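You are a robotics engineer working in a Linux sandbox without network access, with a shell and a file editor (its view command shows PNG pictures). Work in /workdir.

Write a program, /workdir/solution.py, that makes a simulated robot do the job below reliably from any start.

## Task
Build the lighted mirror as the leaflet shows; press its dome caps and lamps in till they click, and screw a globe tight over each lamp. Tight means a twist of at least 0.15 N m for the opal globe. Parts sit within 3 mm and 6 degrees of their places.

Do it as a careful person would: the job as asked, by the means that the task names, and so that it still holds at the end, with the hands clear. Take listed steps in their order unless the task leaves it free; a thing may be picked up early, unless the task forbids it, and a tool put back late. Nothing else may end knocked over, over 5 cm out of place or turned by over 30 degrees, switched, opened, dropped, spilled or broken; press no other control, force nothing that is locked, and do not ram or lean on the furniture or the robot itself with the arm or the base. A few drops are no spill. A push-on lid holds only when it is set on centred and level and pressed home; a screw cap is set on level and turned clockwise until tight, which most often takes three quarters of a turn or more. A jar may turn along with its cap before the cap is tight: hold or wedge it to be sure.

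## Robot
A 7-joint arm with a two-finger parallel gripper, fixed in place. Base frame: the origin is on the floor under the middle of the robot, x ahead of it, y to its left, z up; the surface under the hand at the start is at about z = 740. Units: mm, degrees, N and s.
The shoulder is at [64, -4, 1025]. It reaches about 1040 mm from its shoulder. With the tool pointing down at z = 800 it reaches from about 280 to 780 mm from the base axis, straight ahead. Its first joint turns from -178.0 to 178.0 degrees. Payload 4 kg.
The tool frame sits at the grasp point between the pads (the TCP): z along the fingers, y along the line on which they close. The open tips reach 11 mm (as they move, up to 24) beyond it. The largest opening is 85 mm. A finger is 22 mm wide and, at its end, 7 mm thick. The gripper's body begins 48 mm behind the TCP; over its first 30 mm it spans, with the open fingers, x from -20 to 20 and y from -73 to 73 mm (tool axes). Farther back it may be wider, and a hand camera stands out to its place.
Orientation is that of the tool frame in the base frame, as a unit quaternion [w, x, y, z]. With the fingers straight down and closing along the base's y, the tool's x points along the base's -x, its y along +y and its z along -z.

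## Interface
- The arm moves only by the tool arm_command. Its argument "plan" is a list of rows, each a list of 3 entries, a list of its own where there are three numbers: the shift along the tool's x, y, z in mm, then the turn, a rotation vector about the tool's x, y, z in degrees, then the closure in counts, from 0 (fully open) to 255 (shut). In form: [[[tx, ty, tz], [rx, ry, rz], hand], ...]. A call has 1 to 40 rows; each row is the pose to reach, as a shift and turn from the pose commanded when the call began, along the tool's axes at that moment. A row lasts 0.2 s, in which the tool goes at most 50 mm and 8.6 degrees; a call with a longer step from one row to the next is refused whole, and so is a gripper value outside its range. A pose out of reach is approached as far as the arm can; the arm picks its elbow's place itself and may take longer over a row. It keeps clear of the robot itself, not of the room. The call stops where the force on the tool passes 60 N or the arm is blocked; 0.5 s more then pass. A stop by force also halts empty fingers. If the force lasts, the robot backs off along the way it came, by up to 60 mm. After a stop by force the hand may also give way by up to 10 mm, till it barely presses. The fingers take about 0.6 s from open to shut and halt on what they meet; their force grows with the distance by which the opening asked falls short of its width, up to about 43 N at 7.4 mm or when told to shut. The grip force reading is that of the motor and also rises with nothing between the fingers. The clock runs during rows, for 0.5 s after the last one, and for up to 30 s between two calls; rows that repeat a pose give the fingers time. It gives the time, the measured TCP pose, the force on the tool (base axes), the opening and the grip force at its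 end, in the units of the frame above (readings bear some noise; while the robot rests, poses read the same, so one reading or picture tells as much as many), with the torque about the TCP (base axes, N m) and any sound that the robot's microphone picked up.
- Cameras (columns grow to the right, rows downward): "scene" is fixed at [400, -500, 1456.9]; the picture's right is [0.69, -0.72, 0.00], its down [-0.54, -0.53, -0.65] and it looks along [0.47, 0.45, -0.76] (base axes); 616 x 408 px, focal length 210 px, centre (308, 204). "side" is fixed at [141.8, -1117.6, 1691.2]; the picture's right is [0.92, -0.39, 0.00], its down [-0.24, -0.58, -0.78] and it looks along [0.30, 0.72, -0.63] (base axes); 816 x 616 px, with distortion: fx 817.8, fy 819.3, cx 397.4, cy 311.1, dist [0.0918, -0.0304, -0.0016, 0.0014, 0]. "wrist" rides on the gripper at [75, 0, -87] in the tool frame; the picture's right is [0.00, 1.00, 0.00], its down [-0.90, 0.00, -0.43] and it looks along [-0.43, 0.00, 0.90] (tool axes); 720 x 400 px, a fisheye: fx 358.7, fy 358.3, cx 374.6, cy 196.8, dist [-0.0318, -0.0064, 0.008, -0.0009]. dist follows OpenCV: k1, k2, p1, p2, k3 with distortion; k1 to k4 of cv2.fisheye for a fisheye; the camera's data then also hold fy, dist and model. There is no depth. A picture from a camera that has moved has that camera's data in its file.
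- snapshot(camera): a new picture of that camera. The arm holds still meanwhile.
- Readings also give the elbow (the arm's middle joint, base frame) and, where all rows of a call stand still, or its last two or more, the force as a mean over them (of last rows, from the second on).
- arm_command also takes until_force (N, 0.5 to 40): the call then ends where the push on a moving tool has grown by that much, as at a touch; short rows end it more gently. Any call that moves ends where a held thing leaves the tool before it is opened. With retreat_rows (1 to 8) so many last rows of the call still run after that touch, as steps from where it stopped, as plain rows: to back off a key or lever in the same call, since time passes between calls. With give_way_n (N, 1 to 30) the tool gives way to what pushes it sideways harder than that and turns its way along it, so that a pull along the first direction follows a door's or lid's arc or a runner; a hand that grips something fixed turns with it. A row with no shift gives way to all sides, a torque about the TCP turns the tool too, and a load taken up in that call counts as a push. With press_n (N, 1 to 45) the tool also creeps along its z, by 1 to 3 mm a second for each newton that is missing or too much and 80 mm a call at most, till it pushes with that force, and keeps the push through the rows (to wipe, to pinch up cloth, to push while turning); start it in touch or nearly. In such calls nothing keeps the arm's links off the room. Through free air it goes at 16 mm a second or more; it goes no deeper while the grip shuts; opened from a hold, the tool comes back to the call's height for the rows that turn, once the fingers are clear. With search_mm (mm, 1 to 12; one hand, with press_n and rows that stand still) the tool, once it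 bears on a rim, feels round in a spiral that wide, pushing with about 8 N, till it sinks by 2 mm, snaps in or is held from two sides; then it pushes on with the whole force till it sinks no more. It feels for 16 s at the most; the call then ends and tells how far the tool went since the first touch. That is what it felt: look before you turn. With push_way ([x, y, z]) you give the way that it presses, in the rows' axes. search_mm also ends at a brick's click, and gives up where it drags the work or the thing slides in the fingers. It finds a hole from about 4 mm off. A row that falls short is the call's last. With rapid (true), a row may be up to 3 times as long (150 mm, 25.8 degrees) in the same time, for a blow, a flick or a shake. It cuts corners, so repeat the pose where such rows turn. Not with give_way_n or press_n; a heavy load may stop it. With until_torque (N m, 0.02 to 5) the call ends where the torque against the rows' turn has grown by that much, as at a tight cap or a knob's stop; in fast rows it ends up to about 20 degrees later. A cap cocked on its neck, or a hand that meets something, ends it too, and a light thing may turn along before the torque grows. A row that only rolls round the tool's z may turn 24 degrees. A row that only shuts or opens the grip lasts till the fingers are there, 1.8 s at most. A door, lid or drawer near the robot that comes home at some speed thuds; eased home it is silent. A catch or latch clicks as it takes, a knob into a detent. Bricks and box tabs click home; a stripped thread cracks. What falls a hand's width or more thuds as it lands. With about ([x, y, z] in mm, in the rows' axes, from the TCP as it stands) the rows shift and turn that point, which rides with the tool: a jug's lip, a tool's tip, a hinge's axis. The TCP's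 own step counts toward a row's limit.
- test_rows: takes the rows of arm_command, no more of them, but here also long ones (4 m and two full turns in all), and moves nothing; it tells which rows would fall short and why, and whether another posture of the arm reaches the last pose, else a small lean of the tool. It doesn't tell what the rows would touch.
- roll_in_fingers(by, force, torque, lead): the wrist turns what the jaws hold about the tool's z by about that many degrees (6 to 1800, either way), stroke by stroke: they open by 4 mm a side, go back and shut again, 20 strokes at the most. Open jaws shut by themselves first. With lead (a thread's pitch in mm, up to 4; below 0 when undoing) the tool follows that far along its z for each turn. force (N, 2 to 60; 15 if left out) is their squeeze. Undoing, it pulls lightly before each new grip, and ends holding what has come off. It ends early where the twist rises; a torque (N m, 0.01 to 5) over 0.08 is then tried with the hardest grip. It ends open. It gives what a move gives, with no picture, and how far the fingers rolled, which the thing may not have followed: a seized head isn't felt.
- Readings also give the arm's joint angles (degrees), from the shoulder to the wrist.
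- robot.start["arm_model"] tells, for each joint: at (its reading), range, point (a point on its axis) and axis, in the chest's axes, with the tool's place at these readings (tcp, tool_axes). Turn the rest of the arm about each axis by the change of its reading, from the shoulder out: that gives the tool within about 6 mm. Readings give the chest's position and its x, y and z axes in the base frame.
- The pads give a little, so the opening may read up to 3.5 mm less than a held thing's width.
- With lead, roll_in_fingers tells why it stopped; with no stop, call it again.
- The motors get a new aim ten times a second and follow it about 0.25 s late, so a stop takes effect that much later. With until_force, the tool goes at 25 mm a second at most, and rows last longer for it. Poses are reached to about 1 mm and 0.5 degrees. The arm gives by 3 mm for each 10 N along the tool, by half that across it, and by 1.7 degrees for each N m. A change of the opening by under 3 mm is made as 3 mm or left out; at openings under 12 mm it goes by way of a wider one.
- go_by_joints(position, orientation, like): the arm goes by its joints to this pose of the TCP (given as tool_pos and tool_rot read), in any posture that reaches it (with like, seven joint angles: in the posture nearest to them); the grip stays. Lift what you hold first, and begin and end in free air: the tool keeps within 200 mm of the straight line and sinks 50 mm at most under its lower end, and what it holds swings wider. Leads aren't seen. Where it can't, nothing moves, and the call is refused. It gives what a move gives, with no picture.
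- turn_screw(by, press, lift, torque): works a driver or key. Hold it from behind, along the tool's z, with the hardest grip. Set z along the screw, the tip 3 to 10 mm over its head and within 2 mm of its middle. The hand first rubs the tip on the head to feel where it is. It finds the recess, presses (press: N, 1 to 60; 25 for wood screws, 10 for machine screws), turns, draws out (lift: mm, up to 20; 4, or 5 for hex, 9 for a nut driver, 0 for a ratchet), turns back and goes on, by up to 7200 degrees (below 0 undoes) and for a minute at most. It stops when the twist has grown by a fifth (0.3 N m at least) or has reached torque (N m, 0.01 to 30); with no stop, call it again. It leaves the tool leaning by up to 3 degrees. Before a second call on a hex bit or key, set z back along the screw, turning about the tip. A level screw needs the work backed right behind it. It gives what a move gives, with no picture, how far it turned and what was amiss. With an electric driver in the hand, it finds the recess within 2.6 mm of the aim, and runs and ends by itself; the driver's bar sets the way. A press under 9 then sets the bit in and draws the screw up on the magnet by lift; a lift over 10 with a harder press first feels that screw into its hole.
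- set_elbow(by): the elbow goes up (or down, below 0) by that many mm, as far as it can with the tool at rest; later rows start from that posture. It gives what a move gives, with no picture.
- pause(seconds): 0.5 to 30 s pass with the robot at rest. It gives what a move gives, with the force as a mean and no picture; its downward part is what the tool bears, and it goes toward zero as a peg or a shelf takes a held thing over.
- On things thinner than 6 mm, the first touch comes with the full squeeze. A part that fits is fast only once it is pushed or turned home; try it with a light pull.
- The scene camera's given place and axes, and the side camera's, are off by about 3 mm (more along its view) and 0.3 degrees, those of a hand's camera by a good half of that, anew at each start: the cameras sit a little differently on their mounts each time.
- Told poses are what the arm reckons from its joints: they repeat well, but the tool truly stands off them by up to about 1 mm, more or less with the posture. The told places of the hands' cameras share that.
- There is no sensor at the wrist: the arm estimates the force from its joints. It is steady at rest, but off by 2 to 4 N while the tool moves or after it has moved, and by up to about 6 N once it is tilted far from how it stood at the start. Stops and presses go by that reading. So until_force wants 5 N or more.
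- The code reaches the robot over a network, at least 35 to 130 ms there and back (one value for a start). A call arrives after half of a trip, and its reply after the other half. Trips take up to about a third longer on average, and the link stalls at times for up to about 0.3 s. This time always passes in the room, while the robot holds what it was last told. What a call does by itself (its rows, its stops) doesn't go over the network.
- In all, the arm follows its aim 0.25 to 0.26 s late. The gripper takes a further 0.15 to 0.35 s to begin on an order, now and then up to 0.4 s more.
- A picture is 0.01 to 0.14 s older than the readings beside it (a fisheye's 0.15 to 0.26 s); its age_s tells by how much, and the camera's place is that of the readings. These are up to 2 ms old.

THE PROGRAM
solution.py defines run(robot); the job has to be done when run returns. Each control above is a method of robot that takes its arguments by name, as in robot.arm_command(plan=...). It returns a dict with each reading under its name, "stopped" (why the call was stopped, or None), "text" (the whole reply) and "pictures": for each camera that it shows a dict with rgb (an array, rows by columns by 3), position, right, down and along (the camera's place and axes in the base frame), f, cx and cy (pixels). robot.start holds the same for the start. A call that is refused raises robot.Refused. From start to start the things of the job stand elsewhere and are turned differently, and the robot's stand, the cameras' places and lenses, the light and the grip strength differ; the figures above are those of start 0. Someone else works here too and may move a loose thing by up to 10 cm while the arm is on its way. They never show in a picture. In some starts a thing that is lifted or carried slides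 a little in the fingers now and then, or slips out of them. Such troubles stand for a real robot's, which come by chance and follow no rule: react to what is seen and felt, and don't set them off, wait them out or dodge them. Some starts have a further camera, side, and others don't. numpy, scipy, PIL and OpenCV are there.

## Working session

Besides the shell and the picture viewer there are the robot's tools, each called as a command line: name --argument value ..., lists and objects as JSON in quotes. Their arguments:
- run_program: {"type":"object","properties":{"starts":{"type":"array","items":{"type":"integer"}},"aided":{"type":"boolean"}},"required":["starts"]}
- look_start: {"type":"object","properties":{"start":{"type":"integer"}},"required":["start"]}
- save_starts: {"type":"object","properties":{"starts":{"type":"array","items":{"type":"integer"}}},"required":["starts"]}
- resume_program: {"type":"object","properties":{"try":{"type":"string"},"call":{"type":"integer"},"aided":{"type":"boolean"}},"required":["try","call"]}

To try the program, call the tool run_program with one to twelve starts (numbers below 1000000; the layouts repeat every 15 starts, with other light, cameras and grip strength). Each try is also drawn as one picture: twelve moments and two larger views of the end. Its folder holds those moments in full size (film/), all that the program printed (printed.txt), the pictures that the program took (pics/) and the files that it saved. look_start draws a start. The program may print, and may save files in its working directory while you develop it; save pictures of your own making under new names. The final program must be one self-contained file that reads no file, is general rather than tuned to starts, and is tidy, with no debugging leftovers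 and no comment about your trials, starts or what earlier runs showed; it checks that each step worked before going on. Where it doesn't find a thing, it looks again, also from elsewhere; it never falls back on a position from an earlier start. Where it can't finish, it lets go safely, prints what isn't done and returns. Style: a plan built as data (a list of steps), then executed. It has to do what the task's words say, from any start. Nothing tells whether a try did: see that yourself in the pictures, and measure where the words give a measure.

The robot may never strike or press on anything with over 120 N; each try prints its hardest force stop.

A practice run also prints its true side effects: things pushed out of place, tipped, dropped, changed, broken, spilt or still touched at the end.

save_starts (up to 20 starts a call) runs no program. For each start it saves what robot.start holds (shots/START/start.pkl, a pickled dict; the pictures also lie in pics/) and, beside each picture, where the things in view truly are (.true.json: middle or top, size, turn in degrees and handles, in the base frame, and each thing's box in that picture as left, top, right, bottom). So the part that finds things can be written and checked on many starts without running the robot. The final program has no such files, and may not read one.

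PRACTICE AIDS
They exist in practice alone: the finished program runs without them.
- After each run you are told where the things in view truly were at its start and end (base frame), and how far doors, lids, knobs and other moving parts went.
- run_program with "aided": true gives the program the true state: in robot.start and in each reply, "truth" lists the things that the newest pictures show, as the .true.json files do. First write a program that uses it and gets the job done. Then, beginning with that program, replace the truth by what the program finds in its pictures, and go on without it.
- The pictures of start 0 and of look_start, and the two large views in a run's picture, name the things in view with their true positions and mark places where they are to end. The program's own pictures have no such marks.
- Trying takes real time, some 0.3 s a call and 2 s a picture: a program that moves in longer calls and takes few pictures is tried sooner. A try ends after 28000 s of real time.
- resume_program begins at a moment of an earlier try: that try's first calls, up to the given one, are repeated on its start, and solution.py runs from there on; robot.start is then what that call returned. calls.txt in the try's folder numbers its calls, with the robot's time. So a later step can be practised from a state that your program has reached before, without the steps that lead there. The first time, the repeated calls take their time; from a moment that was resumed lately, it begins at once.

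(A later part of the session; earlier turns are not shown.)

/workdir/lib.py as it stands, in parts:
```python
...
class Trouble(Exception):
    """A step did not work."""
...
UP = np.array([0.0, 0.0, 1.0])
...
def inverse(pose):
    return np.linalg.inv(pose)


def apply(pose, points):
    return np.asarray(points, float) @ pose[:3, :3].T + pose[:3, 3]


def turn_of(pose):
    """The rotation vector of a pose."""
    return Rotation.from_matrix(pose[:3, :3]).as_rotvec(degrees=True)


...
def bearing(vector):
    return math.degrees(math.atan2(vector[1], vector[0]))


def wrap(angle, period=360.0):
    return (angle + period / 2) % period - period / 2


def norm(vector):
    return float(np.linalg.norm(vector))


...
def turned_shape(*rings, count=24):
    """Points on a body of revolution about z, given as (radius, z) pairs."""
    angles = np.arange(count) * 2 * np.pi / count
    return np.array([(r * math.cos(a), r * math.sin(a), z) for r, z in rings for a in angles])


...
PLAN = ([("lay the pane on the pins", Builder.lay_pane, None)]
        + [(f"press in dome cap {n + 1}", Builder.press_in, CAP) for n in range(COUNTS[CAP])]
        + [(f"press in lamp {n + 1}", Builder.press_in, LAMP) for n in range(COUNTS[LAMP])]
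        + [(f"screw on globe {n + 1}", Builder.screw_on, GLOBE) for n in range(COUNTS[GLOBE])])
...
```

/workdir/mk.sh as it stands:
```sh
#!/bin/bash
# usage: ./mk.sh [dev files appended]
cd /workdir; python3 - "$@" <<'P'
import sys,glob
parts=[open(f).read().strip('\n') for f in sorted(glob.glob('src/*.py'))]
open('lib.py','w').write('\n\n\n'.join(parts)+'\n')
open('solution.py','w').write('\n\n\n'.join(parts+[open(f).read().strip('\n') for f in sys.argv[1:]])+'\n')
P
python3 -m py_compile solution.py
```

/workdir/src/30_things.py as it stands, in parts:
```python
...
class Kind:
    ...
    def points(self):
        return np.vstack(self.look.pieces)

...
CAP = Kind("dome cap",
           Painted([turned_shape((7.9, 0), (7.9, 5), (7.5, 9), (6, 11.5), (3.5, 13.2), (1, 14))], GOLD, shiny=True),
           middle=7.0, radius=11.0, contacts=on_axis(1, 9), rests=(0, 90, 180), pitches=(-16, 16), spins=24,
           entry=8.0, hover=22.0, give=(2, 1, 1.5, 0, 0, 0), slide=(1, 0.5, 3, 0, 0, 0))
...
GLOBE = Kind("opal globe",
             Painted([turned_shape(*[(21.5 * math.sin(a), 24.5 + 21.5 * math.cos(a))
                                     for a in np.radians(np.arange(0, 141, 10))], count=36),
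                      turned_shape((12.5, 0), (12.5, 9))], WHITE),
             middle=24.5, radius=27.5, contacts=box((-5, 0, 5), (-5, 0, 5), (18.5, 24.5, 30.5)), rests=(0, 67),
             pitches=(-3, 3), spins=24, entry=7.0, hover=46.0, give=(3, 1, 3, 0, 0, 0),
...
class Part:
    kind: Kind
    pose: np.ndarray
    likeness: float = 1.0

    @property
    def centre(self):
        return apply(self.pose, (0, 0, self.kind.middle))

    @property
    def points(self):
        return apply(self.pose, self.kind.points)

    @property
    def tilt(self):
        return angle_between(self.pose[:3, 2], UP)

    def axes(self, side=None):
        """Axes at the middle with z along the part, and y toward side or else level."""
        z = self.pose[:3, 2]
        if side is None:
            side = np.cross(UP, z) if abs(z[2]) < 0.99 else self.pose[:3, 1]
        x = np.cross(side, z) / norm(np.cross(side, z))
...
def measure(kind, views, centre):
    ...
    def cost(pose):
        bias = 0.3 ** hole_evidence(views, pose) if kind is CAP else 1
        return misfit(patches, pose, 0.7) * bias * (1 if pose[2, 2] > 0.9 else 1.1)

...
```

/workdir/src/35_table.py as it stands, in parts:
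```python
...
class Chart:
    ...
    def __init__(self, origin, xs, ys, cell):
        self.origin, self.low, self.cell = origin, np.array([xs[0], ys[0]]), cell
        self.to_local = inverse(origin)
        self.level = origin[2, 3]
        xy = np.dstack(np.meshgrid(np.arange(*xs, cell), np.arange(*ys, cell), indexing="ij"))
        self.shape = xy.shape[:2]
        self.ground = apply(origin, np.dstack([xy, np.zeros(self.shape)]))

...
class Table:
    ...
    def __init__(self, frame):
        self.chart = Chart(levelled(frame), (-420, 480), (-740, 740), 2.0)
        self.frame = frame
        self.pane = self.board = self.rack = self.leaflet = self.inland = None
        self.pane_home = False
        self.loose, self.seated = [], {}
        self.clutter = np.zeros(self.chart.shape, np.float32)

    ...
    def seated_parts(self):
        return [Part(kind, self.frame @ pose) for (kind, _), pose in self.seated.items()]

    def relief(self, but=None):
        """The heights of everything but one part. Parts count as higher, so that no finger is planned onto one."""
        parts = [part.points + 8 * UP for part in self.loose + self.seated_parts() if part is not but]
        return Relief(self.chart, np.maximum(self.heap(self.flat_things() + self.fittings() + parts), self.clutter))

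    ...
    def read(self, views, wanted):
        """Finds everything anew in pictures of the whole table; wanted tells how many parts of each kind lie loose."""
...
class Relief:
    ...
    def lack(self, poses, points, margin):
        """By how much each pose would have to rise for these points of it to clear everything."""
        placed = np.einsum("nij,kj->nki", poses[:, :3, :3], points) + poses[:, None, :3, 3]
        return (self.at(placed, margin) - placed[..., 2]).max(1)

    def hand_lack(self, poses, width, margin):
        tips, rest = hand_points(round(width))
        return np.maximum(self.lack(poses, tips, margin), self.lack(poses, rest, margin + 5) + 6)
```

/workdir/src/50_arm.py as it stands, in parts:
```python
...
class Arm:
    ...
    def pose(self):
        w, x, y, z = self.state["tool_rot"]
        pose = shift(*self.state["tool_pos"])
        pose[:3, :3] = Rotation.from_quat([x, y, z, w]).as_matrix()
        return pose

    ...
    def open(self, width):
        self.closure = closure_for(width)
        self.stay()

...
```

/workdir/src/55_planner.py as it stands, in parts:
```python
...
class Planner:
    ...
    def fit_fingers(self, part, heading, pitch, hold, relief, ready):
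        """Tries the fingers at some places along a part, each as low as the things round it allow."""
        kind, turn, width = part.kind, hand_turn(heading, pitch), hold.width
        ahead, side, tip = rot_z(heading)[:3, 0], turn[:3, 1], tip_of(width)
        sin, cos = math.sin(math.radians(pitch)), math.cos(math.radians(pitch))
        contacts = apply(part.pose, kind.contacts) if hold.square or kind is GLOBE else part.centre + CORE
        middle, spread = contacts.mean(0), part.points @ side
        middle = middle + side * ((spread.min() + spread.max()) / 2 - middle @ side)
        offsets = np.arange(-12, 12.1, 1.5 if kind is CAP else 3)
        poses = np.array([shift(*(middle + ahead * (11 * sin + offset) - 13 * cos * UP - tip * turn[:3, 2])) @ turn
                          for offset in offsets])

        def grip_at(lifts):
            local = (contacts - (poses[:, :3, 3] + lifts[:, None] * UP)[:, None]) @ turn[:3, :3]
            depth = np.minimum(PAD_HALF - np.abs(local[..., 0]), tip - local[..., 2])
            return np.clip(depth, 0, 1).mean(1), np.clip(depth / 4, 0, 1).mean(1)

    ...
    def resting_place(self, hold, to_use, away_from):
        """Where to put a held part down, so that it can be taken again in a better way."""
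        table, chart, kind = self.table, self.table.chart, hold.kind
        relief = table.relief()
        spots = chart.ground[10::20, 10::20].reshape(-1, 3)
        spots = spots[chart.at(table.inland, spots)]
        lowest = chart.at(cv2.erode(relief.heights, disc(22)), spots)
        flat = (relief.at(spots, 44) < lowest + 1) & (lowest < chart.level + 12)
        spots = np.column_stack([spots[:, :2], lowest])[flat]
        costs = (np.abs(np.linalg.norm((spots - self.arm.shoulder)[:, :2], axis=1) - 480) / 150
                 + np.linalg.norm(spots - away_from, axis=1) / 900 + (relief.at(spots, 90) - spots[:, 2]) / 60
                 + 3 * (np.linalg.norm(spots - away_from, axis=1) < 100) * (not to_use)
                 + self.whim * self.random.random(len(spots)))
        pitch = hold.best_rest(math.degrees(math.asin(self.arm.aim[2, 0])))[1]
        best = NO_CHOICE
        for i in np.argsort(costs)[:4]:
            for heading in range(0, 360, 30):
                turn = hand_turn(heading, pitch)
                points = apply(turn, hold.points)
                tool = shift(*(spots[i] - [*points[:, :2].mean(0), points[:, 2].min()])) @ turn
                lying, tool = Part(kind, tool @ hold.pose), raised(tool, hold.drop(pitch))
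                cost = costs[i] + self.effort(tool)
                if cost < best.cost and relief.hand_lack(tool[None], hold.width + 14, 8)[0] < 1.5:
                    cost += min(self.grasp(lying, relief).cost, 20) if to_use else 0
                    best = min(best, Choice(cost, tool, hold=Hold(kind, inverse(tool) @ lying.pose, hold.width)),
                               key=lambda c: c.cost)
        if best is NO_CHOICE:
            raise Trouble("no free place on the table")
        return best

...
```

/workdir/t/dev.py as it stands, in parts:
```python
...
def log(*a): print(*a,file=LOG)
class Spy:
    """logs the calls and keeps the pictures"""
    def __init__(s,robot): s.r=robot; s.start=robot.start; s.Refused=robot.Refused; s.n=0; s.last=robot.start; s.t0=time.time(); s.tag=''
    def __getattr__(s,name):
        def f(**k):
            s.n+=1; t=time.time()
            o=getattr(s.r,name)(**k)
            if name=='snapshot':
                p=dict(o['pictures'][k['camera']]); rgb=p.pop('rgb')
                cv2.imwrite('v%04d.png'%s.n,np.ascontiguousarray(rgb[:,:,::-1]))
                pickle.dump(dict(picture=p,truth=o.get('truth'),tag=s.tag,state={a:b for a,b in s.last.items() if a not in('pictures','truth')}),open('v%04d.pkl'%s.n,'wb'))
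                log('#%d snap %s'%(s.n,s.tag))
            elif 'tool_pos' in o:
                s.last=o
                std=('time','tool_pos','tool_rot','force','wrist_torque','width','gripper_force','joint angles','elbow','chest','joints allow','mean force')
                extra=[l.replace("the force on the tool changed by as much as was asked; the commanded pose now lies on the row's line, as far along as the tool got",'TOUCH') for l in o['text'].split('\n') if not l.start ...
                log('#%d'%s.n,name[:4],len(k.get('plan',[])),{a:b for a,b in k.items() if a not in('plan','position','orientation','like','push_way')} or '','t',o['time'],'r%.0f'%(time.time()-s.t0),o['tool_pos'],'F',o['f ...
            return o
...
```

```bash
cd /workdir; python3 - <<'P'
s=open('src/35_table.py').read()
s=s.replace('''        """The heights of everything but one part. Parts count as higher, so that no finger is planned onto one."""
        parts = [part.points + 8 * UP for part in self.loose + self.seated_parts() if part is not but]
''','''        """The heights of everything but one part."""
        parts = [body for part in self.loose + self.seated_parts() if part is not but for body in part.bulk]
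''')
s=s.replace("self.lack(poses, rest, margin + 5) + 6)","self.lack(poses, rest, margin + 4) + 3)")
open('src/35_table.py','w').write(s)
s=open('src/30_things.py').read()
s=s.replace('''    @property
    def tilt(self):''','''    @property
    def bulk(self):
        """Flat-topped bodies that cover it. Low parts count as higher, so that no finger is planned onto one."""
        if self.kind is not GLOBE:
            return [self.points + 6 * UP]
        return [np.vstack([self.points[:, :2].T, np.full(len(self.points), self.centre[2] + 10)]).T] + [
            turned_shape(ring) + self.centre for ring in ((19.5, 16), (15, 22))]

    @property
    def tilt(self):''')
s=s.replace("(1 if pose[2, 2] > 0.9 else 1.1)","(1 if pose[2, 2] > 0.9 else 1.3 if kind is CAP else 1.1)")
open('src/30_things.py','w').write(s)
s=open('src/55_planner.py').read()
s=s.replace("offsets = np.arange(-12, 12.1, 1.5 if kind is CAP else 3)","offsets = np.arange(-12, 12.1, 3 if kind is GLOBE else 1.5)")
s=s.replace("+ np.linalg.norm(spots - away_from, axis=1) / 900 +","+ np.linalg.norm(spots - away_from, axis=1) / 1500\n                 + np.linalg.norm(spots - table.frame[:3, 3], axis=1) / 300 +")
open('src/55_planner.py','w').write(s)
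P
cat > t/devjob.py <<'E'
import traceback,inspect as _insp
_run=run
B=None
def loc(p): return apply(inverse(B.table.frame),p).round(1)
def truth_near(c,name=''):
    ts=[t for t in (B.arm.robot.truth or []) if name in t['name']]
    if not ts: return ''
    t=min(ts,key=lambda t:norm(t['centre']-c)); return 'dTRUE %s tilt %s yaw %s'%((c-t['centre']).round(1),t['tilt'],t['yaw'])
def hook(owner,name,after=None,before=None):
    f=getattr(owner,name) if owner is not None else globals()[name]
    static=owner is not None and isinstance(_insp.getattr_static(owner,name),staticmethod)
    def g(*a,**k):
        if before: before(*a,**k)
        r=f(*a,**k)
        if after: after(r,*a,**k)
        return r
    if owner is None: globals()[name]=g
    else: setattr(owner,name,staticmethod(g) if static else g)
def _init(r,s,robot):
    global B; B=s
def dpart(p): return '%s %s tilt %.1f like %.2f %s'%(p.kind.name,loc(p.centre),p.tilt,p.likeness,truth_near(p.centre,p.kind.name))
def dhold(h): return 'hold %s alpha %.1f skew %.1f roll %.1f'%(apply(h.pose,(0,0,h.kind.middle)).round(2),h.pitch,math.degrees(math.asin(h.pose[1,2])),wrap(math.degrees(math.atan2(h.pose[1,0],h.pose[1,1])),180))
def dtool(t): return 'at %s head %d pitch %d'%(loc(t[:3,3]),wrap(bearing(t[:3,1])+90-bearing(B.table.frame[:3,0])),math.degrees(math.asin(t[2,0])))
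def _read(r,T,views,wanted):
    log('= table',T.frame[:3,3].round(1),[(k.name,sum(p.kind is k for p in T.loose),n) for k,n in wanted.items()],[n for n in('pane','board','rack','leaflet') if getattr(T,n) is None],'mount',B.arm.camera.mount[:3,3].round(2),'weak',[(p.kind.name,loc(p.centre),round(p.likeness,2)) for p in T.loose if p.likeness<.7])
    pickle.dump(B.arm.camera,open('camera.pkl','wb'))
def tag(t):
    def f(s,*a,**k): s.arm.robot.tag=t
    return f
hook(Builder,'__init__',_init)
hook(Table,'read',_read)
hook(Builder,'find_frame',None,tag('first')); hook(Builder,'survey',None,tag('survey'))
hook(Builder,'inspect',lambda r,s,p:(log('= inspected',dpart(p)),tag('hover')(s)),lambda s,p:tag('part %s %d %d %d'%(p.kind.name.split()[1],*p.centre))(s))
hook(Builder,'look_at_hold',lambda r,s,k:log('= held',dhold(s.hold)),lambda s,k:(tag('held')(s),pickle.dump((s.hold.kind.name,s.hold.pose,s.hold.width),open('h%04d.pk'%(s.arm.robot.n+1),'wb'))))
hook(None,'refine',lambda r,v,p,side,slack:log('= refine',dpart(r),'moved',(r.centre-p.centre).round(1)))
def _grasp(r,s,part,relief,to_use=True):
    if _insp.stack()[2].function=='take': log('= grasp %.2f'%r.cost,r.tool is not None and (dtool(r.tool),r.opening,dhold(r.hold),r.hold.ready))
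hook(Planner,'grasp',_grasp)
hook(Planner,'resting_place',lambda r,*a:log('= rest %.2f'%r.cost,dtool(r.tool)))
hook(Table,'fit_frame',lambda r,T,*a,**k:log('= frame fit %.2f'%r[1],(inverse(T.frame)@r[0])[:3,3].round(2),turn_of(inverse(T.frame)@r[0]).round(2),truth_near(r[0][:3,3],'frame')))
hook(Table,'fit_pane',lambda r,v,g,*a,**k:log('= pane fit %.2f'%r[1],(inverse(g)@r[0])[:3,3].round(2),turn_of(inverse(g)@r[0]).round(2),truth_near(r[0][:3,3],'pane')))
hook(Builder,'present',lambda r,s:log('= present',r[0][1],dtool(r[2])))
hook(Arm,'lower',lambda r,s,g,*a,**k:log('= lowered %.1f'%r,(s.pose[:2,3]-g[:2,3]).round(1)))
hook(Builder,'twist',lambda r,*a:log('= twist %.0f'%r))
hook(Builder,'carry_out',None,lambda s,a,k:log('=== STEP',a.__name__,k and k.name,'call',s.arm.robot.n))
def _trouble(s,*a):
    Exception.__init__(s,*a); log('!!! TROUBLE',*a)
Trouble.__init__=_trouble
def run(robot):
    robot=Spy(robot)
    try: _run(robot)
    except Exception: log(traceback.format_exc()); raise
E
python3 - <<'P'
s=open('/workdir/t/dev.py').read()
s=s.replace("s.t0=time.time(); s.tag=''","s.t0=time.time(); s.tag=''; s.truth=robot.start.get('truth')")
s=s.replace("                log('#%d snap %s'%(s.n,s.tag))","                s.truth=o.get('truth'); log('#%d snap %s'%(s.n,s.tag))")
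s=s.replace("            o=getattr(s.r,name)(**k)\n","            try: o=getattr(s.r,name)(**k)\n            except s.Refused as e: s.n-=1; log('REFUSED',name,e); raise\n")
open('/workdir/t/dev.py','w').write(s)
P
cat > t/short.py <<'E'
PLAN[:]=[PLAN[0],PLAN[1],PLAN[5],PLAN[11]]
E
./mk.sh t/dev.py t/devjob.py t/short.py
```

```text
(no output)
```

run_program --starts '[0,3]' --aided true

```text
start 0: the program crashed; ended at 95 s after 61 calls; force stops 0; side effects: none; picture: runs/011_start0/film.png
truly, at the start (base frame, mm): mirror frame middle [619.0, -105.0, 757.0], turned -90.0 degrees; mirror pane middle [595.0, -370.0, 767.0], turned -90.0 degrees; dome cap middle [686.0, -543.0, 747.0], turned -87.0 degrees; dome cap middle [765.0, -417.0, 747.0], turned 152.0 degrees; dome cap middle [421.0, -501.0, 747.0], turned -66.0 degrees; dome cap middle [820.0, -344.0, 747.0], turned -104.0 degrees; capsule lamp middle [766.0, 193.0, 747.0], turned 166.0 degrees; capsule lamp middle [622.0, 338.0, 747.0], turned 171.0 degrees; capsule lamp middle [692.0, 329.0, 747.0], turned -45.0 degrees; capsule lamp middle [451.0, -26.0, 747.0], turned 151.0 degrees; capsule lamp middle [757.0, 244.0, 747.0], turned -69.0 degrees; capsule lamp middle [497.0, 313.0, 755.0], turned -33.0 degrees; opal globe middle [612.0, 272.0, 771.0], turned -90.0 degrees; opal globe middle [613.0, 198.0, 771.0], turned -90.0 degrees; opal globe middle [437.0, 80.0, 763.0], turned 170.0 degrees; opal globe middle [583.0, 119.0, 771.0], turned -146.0 degrees
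truly, at the end (base frame, mm): mirror frame middle [619.0, -105.0, 757.0], turned -90.0 degrees; mirror pane middle [595.0, -370.0, 767.0], turned -90.0 degrees; dome cap middle [686.0, -543.0, 747.0], turned -87.0 degrees; dome cap middle [765.0, -417.0, 747.0], turned 152.0 degrees; dome cap middle [421.0, -501.0, 747.0], turned -66.0 degrees; dome cap middle [820.0, -344.0, 747.0], turned -104.0 degrees; capsule lamp middle [766.0, 193.0, 747.0], turned 166.0 degrees; capsule lamp middle [622.0, 338.0, 747.0], turned 171.0 degrees; capsule lamp middle [692.0, 329.0, 747.0], turned -45.0 degrees; capsule lamp middle [451.0, -26.0, 747.0], turned 151.0 degrees; capsule lamp middle [757.0, 244.0, 747.0], turned -69.0 degrees; capsule lamp middle [497.0, 313.0, 755.0], turned -33.0 degrees; opal globe middle [612.0, 272.0, 771.0], turned -90.0 degrees; opal globe middle [613.0, 198.0, 771.0], turned -90.0 degrees; opal globe middle [437.0, 80.0, 763.0], turned 170.0 degrees; opal globe middle [583.0, 119.0, 771.0], turned -146.0 degrees
Trouble: the camera does not show the fingers.
Trouble: the camera does not show the fingers.
Traceback (most recent call last):
  File "solution.py", line 1830, in run
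    try: _run(robot)
         ~~~~^^^^^^^
  File "solution.py", line 1744, in run
    if not builder.carry_out(action, kind):
           ~~~~~~~~~~~~~~~~~^^^^^^^^^^^^^^
  File "solution.py", line 1793, in g
    r=f(*a,**k)
  File "solution.py", line 1720, in carry_out
    self.survey()
    ~~~~~~~~~~~^^
  File "solution.py", line 1793, in g
    r=f(*a,**k)
  File "solution.py", line 1461, in survey
    table.read(views, {kind: count - sum(k is kind for k, _ in table.seated) for kind, count in COUNTS.items()})
    ~~~~~~~~~~^^^^^^^^^^^^^^^^^^^^^^^^^^^^^^^^^^^^^^^^^^^^^^^^^^^^^^^^^^^^^^^^^^^^^^^^^^^^^^^^^^^^^^^^^^^^^^^^^^
  File "solution.py", line 1794, in g
    if after: after(r,*a,**k)
              ~~~~~^^^^^^^^^^
  File "solution.py", line 1805, in _read
    pickle.dump(B.arm.camera,open('camera.pkl','wb'))
    ~~~~~~~~~~~^^^^^^^^^^^^^^^^^^^^^^^^^^^^^^^^^^^^^^
_pickle.PicklingError: Can't pickle <class '<run_path>.Camera'>: import of module '<run_path>' failed

start 3: the program crashed; ended at 32 s after 21 calls; force stops 0; side effects: none; picture: runs/011_start3/film.png
truly, at the start (base frame, mm): mirror frame middle [649.0, -152.0, 757.0], turned -85.0 degrees; mirror pane middle [662.0, -421.0, 767.0], turned -92.0 degrees; dome cap middle [747.0, -525.0, 755.0], turned -27.0 degrees; dome cap middle [453.0, -560.0, 747.0], turned 123.0 degrees; dome cap middle [428.0, -295.0, 747.0], turned 71.0 degrees; dome cap middle [548.0, -607.0, 747.0], turned 96.0 degrees; capsule lamp middle [729.0, 188.0, 755.0], turned -88.0 degrees; capsule lamp middle [474.0, 220.0, 747.0], turned -115.0 degrees; capsule lamp middle [548.0, 291.0, 747.0], turned -61.0 degrees; capsule lamp middle [500.0, 110.0, 747.0], turned -141.0 degrees; capsule lamp middle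 [547.0, 175.0, 755.0], turned -79.0 degrees; capsule lamp middle [510.0, 220.0, 747.0], turned 106.0 degrees; opal globe middle [655.0, 214.0, 771.0], turned -90.0 degrees; opal globe middle [655.0, 140.0, 771.0], turned -90.0 degrees; opal globe middle [387.0, 82.0, 763.0], turned 45.0 degrees; opal globe middle [375.0, -10.0, 763.0], turned -92.0 degrees
truly, at the end (base frame, mm): mirror frame middle [649.0, -152.0, 757.0], turned -85.0 degrees; mirror pane middle [662.0, -421.0, 767.0], turned -92.0 degrees; dome cap middle [747.0, -525.0, 755.0], turned -27.0 degrees; dome cap middle [453.0, -560.0, 747.0], turned 123.0 degrees; dome cap middle [428.0, -295.0, 747.0], turned 71.0 degrees; dome cap middle [548.0, -607.0, 747.0], turned 96.0 degrees; capsule lamp middle [729.0, 188.0, 755.0], turned -88.0 degrees; capsule lamp middle [474.0, 220.0, 747.0], turned -115.0 degrees; capsule lamp middle [548.0, 291.0, 747.0], turned -61.0 degrees; capsule lamp middle [500.0, 110.0, 747.0], turned -141.0 degrees; capsule lamp middle [547.0, 175.0, 755.0], turned -79.0 degrees; capsule lamp middle [510.0, 220.0, 747.0], turned 106.0 degrees; opal globe middle [655.0, 214.0, 771.0], turned -90.0 degrees; opal globe middle [655.0, 140.0, 771.0], turned -90.0 degrees; opal globe middle [387.0, 82.0, 763.0], turned 45.0 degrees; opal globe middle [375.0, -10.0, 763.0], turned -92.0 degrees
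Traceback (most recent call last):
  File "solution.py", line 1830, in run
    try: _run(robot)
         ~~~~^^^^^^^
  File "solution.py", line 1744, in run
    if not builder.carry_out(action, kind):
           ~~~~~~~~~~~~~~~~~^^^^^^^^^^^^^^
  File "solution.py", line 1793, in g
    r=f(*a,**k)
  File "solution.py", line 1720, in carry_out
    self.survey()
    ~~~~~~~~~~~^^
  File "solution.py", line 1793, in g
    r=f(*a,**k)
  File "solution.py", line 1461, in survey
    table.read(views, {kind: count - sum(k is kind for k, _ in table.seated) for kind, count in COUNTS.items()})
    ~~~~~~~~~~^^^^^^^^^^^^^^^^^^^^^^^^^^^^^^^^^^^^^^^^^^^^^^^^^^^^^^^^^^^^^^^^^^^^^^^^^^^^^^^^^^^^^^^^^^^^^^^^^^
  File "solution.py", line 1794, in g
    if after: after(r,*a,**k)
              ~~~~~^^^^^^^^^^
  File "solution.py", line 1805, in _read
    pickle.dump(B.arm.camera,open('camera.pkl','wb'))
    ~~~~~~~~~~~^^^^^^^^^^^^^^^^^^^^^^^^^^^^^^^^^^^^^^
_pickle.PicklingError: Can't pickle <class '<run_path>.Camera'>: import of module '<run_path>' failed
```

```bash
cd /workdir && wc -l src/* t/*.py solution.py && cat mk.sh
```

```text
    19 src/00_head.py
    25 src/05_sizes.py
   116 src/10_geometry.py
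    49 src/15_hand.py
   102 src/20_camera.py
   174 src/25_fitting.py
   153 src/30_things.py
   305 src/35_table.py
   207 src/50_arm.py
   231 src/55_planner.py
   346 src/60_job.py
    16 t/a.py
     7 t/b.py
    71 t/base.py
    25 t/c1.py
    37 t/c2.py
     9 t/c3.py
    44 t/cam.py
    30 t/data.py
    28 t/dev.py
    52 t/devjob.py
    18 t/e1.py
    23 t/e2.py
    38 t/e3.py
    10 t/e4.py
    15 t/e5.py
    18 t/f1.py
    41 t/f2.py
    21 t/f3.py
    33 t/f4.py
    20 t/g1.py
    20 t/m1.py
    10 t/m2.py
    32 t/m3.py
    16 t/o1.py
    51 t/p1.py
    30 t/p2.py
     9 t/p3.py
    24 t/shapefit.py
     1 t/short.py
    14 t/show.py
     7 t/z.py
  1834 solution.py
  4331 total
#!/bin/bash
# usage: ./mk.sh [dev files appended]
cd /workdir; python3 - "$@" <<'P'
import sys,glob
parts=[open(f).read().strip('\n') for f in sorted(glob.glob('src/*.py'))]
open('lib.py','w').write('\n\n\n'.join(parts)+'\n')
open('solution.py','w').write('\n\n\n'.join(parts+[open(f).read().strip('\n') for f in sys.argv[1:]])+'\n')
P
python3 -m py_compile solution.py
```

```bash
cd /workdir && cat src/00_head.py src/05_sizes.py src/10_geometry.py src/15_hand.py src/20_camera.py
```

```text
"""Builds the lighted mirror: pane, dome caps, capsule lamps, opal globes.

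Lengths are in mm, angles in degrees, and a pose is a 4 x 4 matrix in the base frame.
"""
import copy
import itertools
import math
from dataclasses import dataclass
from functools import cached_property, lru_cache

import cv2
import numpy as np
from scipy import ndimage
from scipy.optimize import least_squares
from scipy.spatial.transform import Rotation


class Trouble(Exception):
    """A step did not work."""
# ---------------------------------------------------------------- sizes

UPPER_ARM, FOREARM, WRIST_TO_TCP = 420.8, 314.3, 309.5
FULL_SPAN = 735.0                       # from the shoulder to the wrist of the stretched arm
PAD_HALF, PAD_LENGTH = 11.0, 37.5
LENS_RADIUS, PALM_ROW = 1.0, 0.47       # where the fisheye's picture ends, in focal lengths from its centre
PITCHES = np.arange(-45, 61, 7.5)       # at which the hand can work close to the table

# The frame's axes: x away from the switch, z up from the table.
TABLE_GUESS = 740.0
FRAME_HALF, FRAME_TOP, PANEL_HALF = (120, 150), 22.0, (90.1, 70.1)
PINS = [(80, 60), (80, -60), (-80, 60), (-80, -60)]
SOCKETS = [(82, -114), (82, 114), (0, -114), (0, 114), (-82, -114), (-82, 114)]
PIN_TOP = SOCKET_TOP = 34.0
SEAT_HEIGHT = 26.0                      # of the foot of a cap, lamp or globe that is home
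PANE_HALF, PANE_THICK = (95, 75), 4.0
BOSS_AT, BOSS_RADIUS, BOSS_TOP = -41.0, 24.8, 22.0
BOARD_HALF, BOARD_TOP = (114, 114), 8.0
RACK_HALF, RACK_TOP, RACK_TO_TRAY = (9.2, 102.3), 20.0, 81.0
PEGS = [(x, y) for x in (4, 78) for y in (-74, 0, 74)]
LEAFLET_HALF, LEAFLET_LENGTH, LEAFLET_LEAN = (95, 208), 300.0, 30.0
THREAD_PITCH, THREAD_ANGLE = 2.0, 1090.0

# Tints: how much more red and blue than the wood a thing holds.
WHITE, PINK, GOLD, YELLOW = (-0.09, 0.22), (0.07, 0.29), (0.15, -0.4), (0.10, -0.47)
# ---------------------------------------------------------------- geometry

UP = np.array([0.0, 0.0, 1.0])


def rot(vector):
    """The pose that turns by a rotation vector."""
    pose = np.eye(4)
    pose[:3, :3] = cv2.Rodrigues(np.radians(np.asarray(vector, float)))[0]
    return pose


def rot_x(angle):
    return rot([angle, 0, 0])


def rot_y(angle):
    return rot([0, angle, 0])


def rot_z(angle):
    return rot([0, 0, angle])


def shift(x, y, z):
    pose = np.eye(4)
    pose[:3, 3] = x, y, z
    return pose


def flat_pose(x, y, z, yaw):
    return shift(x, y, z) @ rot_z(yaw)


def inverse(pose):
    return np.linalg.inv(pose)


def apply(pose, points):
    return np.asarray(points, float) @ pose[:3, :3].T + pose[:3, 3]


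def turn_of(pose):
    """The rotation vector of a pose."""
    return Rotation.from_matrix(pose[:3, :3]).as_rotvec(degrees=True)


def nudge(six):
    """The pose made of a shift (three numbers) and a rotation vector (three more)."""
    return shift(*six[:3]) @ rot(six[3:6])


def raised(pose, by):
    return shift(0, 0, by) @ pose


def turned_at(pose, turn, point):
    """The pose after a turn (base axes) about a point."""
    return shift(*point) @ turn @ shift(*-np.asarray(point)) @ pose


def bearing(vector):
    return math.degrees(math.atan2(vector[1], vector[0]))


def wrap(angle, period=360.0):
    return (angle + period / 2) % period - period / 2


def norm(vector):
    return float(np.linalg.norm(vector))


def angle_between(a, b):
    return math.degrees(math.atan2(norm(np.cross(a, b)), float(np.dot(a, b))))


def swing(a, b):
    """The least turn that takes direction a to direction b."""
    axis = np.cross(a, b)
    if norm(axis) < 1e-9:
        axis = np.array([1.0, 0.0, 0.0])
    return rot(axis / norm(axis) * angle_between(a, b))


def hand_turn(heading, pitch=0.0):
    """Fingers down with the camera toward heading; a positive pitch lifts the camera's side."""
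    return rot_z(heading) @ rot_y(-pitch) @ rot_x(180)


def lean_and_heading(pose):
    """Splits a tool pose into its lean from the vertical (a rotation vector) and its heading."""
    lean = swing(-UP, pose[:3, 2])
    return turn_of(lean), bearing((lean.T @ pose)[:3, 0])


def box(xs, ys, zs):
    """The corners of a box given by three ranges."""
    return np.array([(x, y, z) for x in xs for y in ys for z in zs], float)


def turned_shape(*rings, count=24):
    """Points on a body of revolution about z, given as (radius, z) pairs."""
    angles = np.arange(count) * 2 * np.pi / count
    return np.array([(r * math.cos(a), r * math.sin(a), z) for r, z in rings for a in angles])


def slab(half, *zs):
    return box((-half[0], half[0]), (-half[1], half[1]), zs)


def dotted(pieces, spacing):
    """Points all over convex pieces, no two in one cube of the spacing's size."""
    shares = np.linspace(0, 1, 25)[:, None, None, None]
    points = np.vstack(list(pieces) + [(p[:, None] * shares + p * (1 - shares)).reshape(-1, 3) for p in pieces])
    return points[np.unique(np.round(points / spacing), axis=0, return_index=True)[1]]
# ---------------------------------------------------------------- the hand's shape (tool axes)

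def tip_of(width):
    """How far the finger tips reach beyond the TCP."""
    return 24.2 - 57.15 * (1 - math.cos(math.asin((width / 2 - 5.3) / 57.15)))


def both_sides(pieces):
    return [piece * [1, side, 1] for piece in pieces for side in (1, -1)]


def pads(width):
    """The pads as they look, with their bevelled tips."""
    face = (10.93, -PAD_LENGTH), (10.93, -3.5), (8.1, 0)
    return both_sides([np.array([(side * x, width / 2 + y, tip_of(width) + z)
                                 for x, z in face for side in (1, -1) for y in (0.13, 6.68)])])


def finger_pieces(width):
    """The fingers as convex pieces, each given by its corners."""
    inner, tip = width / 2, tip_of(width)

    def prism(half, *corners):
        return np.array([(x, y, z) for x in (-half, half) for y, z in corners])

    knuckle = 62 + width * 0.08, -64 - width * 0.28
    return pads(width) + both_sides([
        prism(7.5, (inner + 7, tip - 3), (inner + 12, tip - 3), (inner + 14.5, tip - 7), (inner + 30, tip - 43),
              (inner + 7, tip - 43)),
        prism(14, (inner + 2, tip - 35), (inner + 14, tip - 35), (inner + 30, tip - 41), (inner + 33, tip - 47),
              knuckle, (inner + 2, tip - 55)),
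        prism(20, (inner + 1, tip - 50), (inner + 15, tip - 50), (knuckle[0] - 8, knuckle[1] - 12), (6, -90))])


BODY = [box((-20, 20), (-43, 43), (-48, -78)),
        turned_shape((42, -78), (42, -150), count=12),
        box((-56, 0), (-25, 25), (-85, -125)),
        box((0, 97), (-22, 22), (-84, -120)),
        box((0, 80), (-47, 47), (-135, -175)),
        turned_shape((47, -150), (47, -360), count=8)]


@lru_cache(maxsize=None)
def hand_points(width):
    """Points on the finger tips, and on all the rest of the hand."""
    tip = tip_of(width)
    full_pads = both_sides([box((-PAD_HALF, PAD_HALF), (width / 2, width / 2 + 7), (tip, tip - PAD_LENGTH))])
    pieces = finger_pieces(width)
    return dotted(full_pads + pieces[2:4], 3.5), np.vstack([dotted(pieces[4:], 10), dotted(BODY, 20)])
# ---------------------------------------------------------------- the hand's camera

class Camera:
    """What all pictures share: the lens, the camera's place on the hand, and the colour of the wood."""

    def __init__(self, picture, tool):
        u, _, vt = np.linalg.svd(np.column_stack([picture[k] for k in ("right", "down", "along")]))
        told = shift(*picture["position"])
        told[:3, :3] = u @ vt
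        self.mount = inverse(tool) @ told
        self.focal = np.array([picture["f"], picture["fy"]])
        self.centre = np.array([picture["cx"], picture["cy"]])
        self.distortion = picture["dist"]
        self.wood = np.ones(2, np.float32)


class View:
    """A fisheye picture with the place of the hand that took it."""

    def __init__(self, camera, rgb, tool, width):
        self.camera, self.rgb, self.tool, self.width = camera, np.ascontiguousarray(rgb), tool, width

    @property
    def pose(self):
        return self.tool @ self.camera.mount

    @property
    def eye(self):
        return self.pose[:3, 3]

    def project(self, points):
        pose, k = self.pose, self.camera.distortion
        local = (np.asarray(points, float) - pose[:3, 3]) @ pose[:3, :3]
        radius = np.hypot(local[..., 0], local[..., 1]) + 1e-9
        angle = np.arctan2(radius, local[..., 2])
        square = np.minimum(angle, 1.3) ** 2
        bent = angle * (1 + square * (k[0] + square * (k[1] + square * (k[2] + square * k[3]))))
        return local[..., :2] * (bent / radius)[..., None] * self.camera.focal + self.camera.centre

    @cached_property
    def colour(self):
        """Red and blue over green: shade and exposure drop out."""
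        smooth = cv2.GaussianBlur(self.rgb.astype(np.float32), (0, 0), 0.6) + 4
        return smooth[..., ::2] / smooth[..., 1:2]

    @cached_property
    def tint(self):
        """How much more red and blue than the wood each pixel holds."""
        return self.colour / self.camera.wood - 1

    @cached_property
    def light(self):
        """How bright each pixel is beside the rest of the picture."""
        green = self.rgb[..., 1].astype(np.float32)
        return green / np.percentile(green[self.clear > 0], 60)

    @cached_property
    def clear(self):
        """1 where the picture shows the room, 0 on the fingers and outside the lens."""
        height, width = self.rgb.shape[:2]
        rows, columns = np.mgrid[:height, :width]
        (cx, cy), focal = self.camera.centre, self.camera.focal[0]
        mask = ((np.hypot(columns - cx, rows - cy) < LENS_RADIUS * focal) & (rows < cy + PALM_ROW * focal))
        mask = mask.astype(np.uint8)
        for piece in finger_pieces(self.width):
            self.paint(mask, apply(self.tool, piece), 0, margin=2)
        mask[[0, 1, -2, -1]] = mask[:, [0, 1, -2, -1]] = 0
        return mask

    def paint(self, image, points, value, margin=0):
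        """Fills the outline of a convex body."""
        hull = np.round(cv2.convexHull(self.project(points).astype(np.float32))).astype(np.int32)
        cv2.fillConvexPoly(image, hull, value)
        if margin:
            cv2.polylines(image, [hull], True, value, 2 * margin)

    def without(self, bodies):
        """This view with the outlines of convex bodies left out."""
        view = copy.copy(self)
        view.tint, view.clear = self.tint, self.clear.copy()
        for body in bodies:
            self.paint(view.clear, body, 0, margin=2)
        return view

    def at(self, image, points):
        """What an image of this view's size holds where the points appear."""
        return sample(image, self.project(points)[None])[0]


def sample(image, pixels):
    """The image at pixels (rows by columns by 2), 0 outside it."""
    return cv2.remap(image, pixels.astype(np.float32), None, cv2.INTER_LINEAR)


def wood_colour(views):
    """The commonest warm colour of these pictures."""
    colours = np.concatenate([v.colour[(v.clear > 0) & (v.rgb[..., 1] > 50)][::7] for v in views])
    colours = colours[colours[:, 0] - colours[:, 1] > 0.25]
    if len(colours) < 500:
        raise Trouble("no table in sight")
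    wood = np.median(colours, 0)
    return np.median(colours[np.abs(colours - wood).max(1) < 0.1], 0)
```

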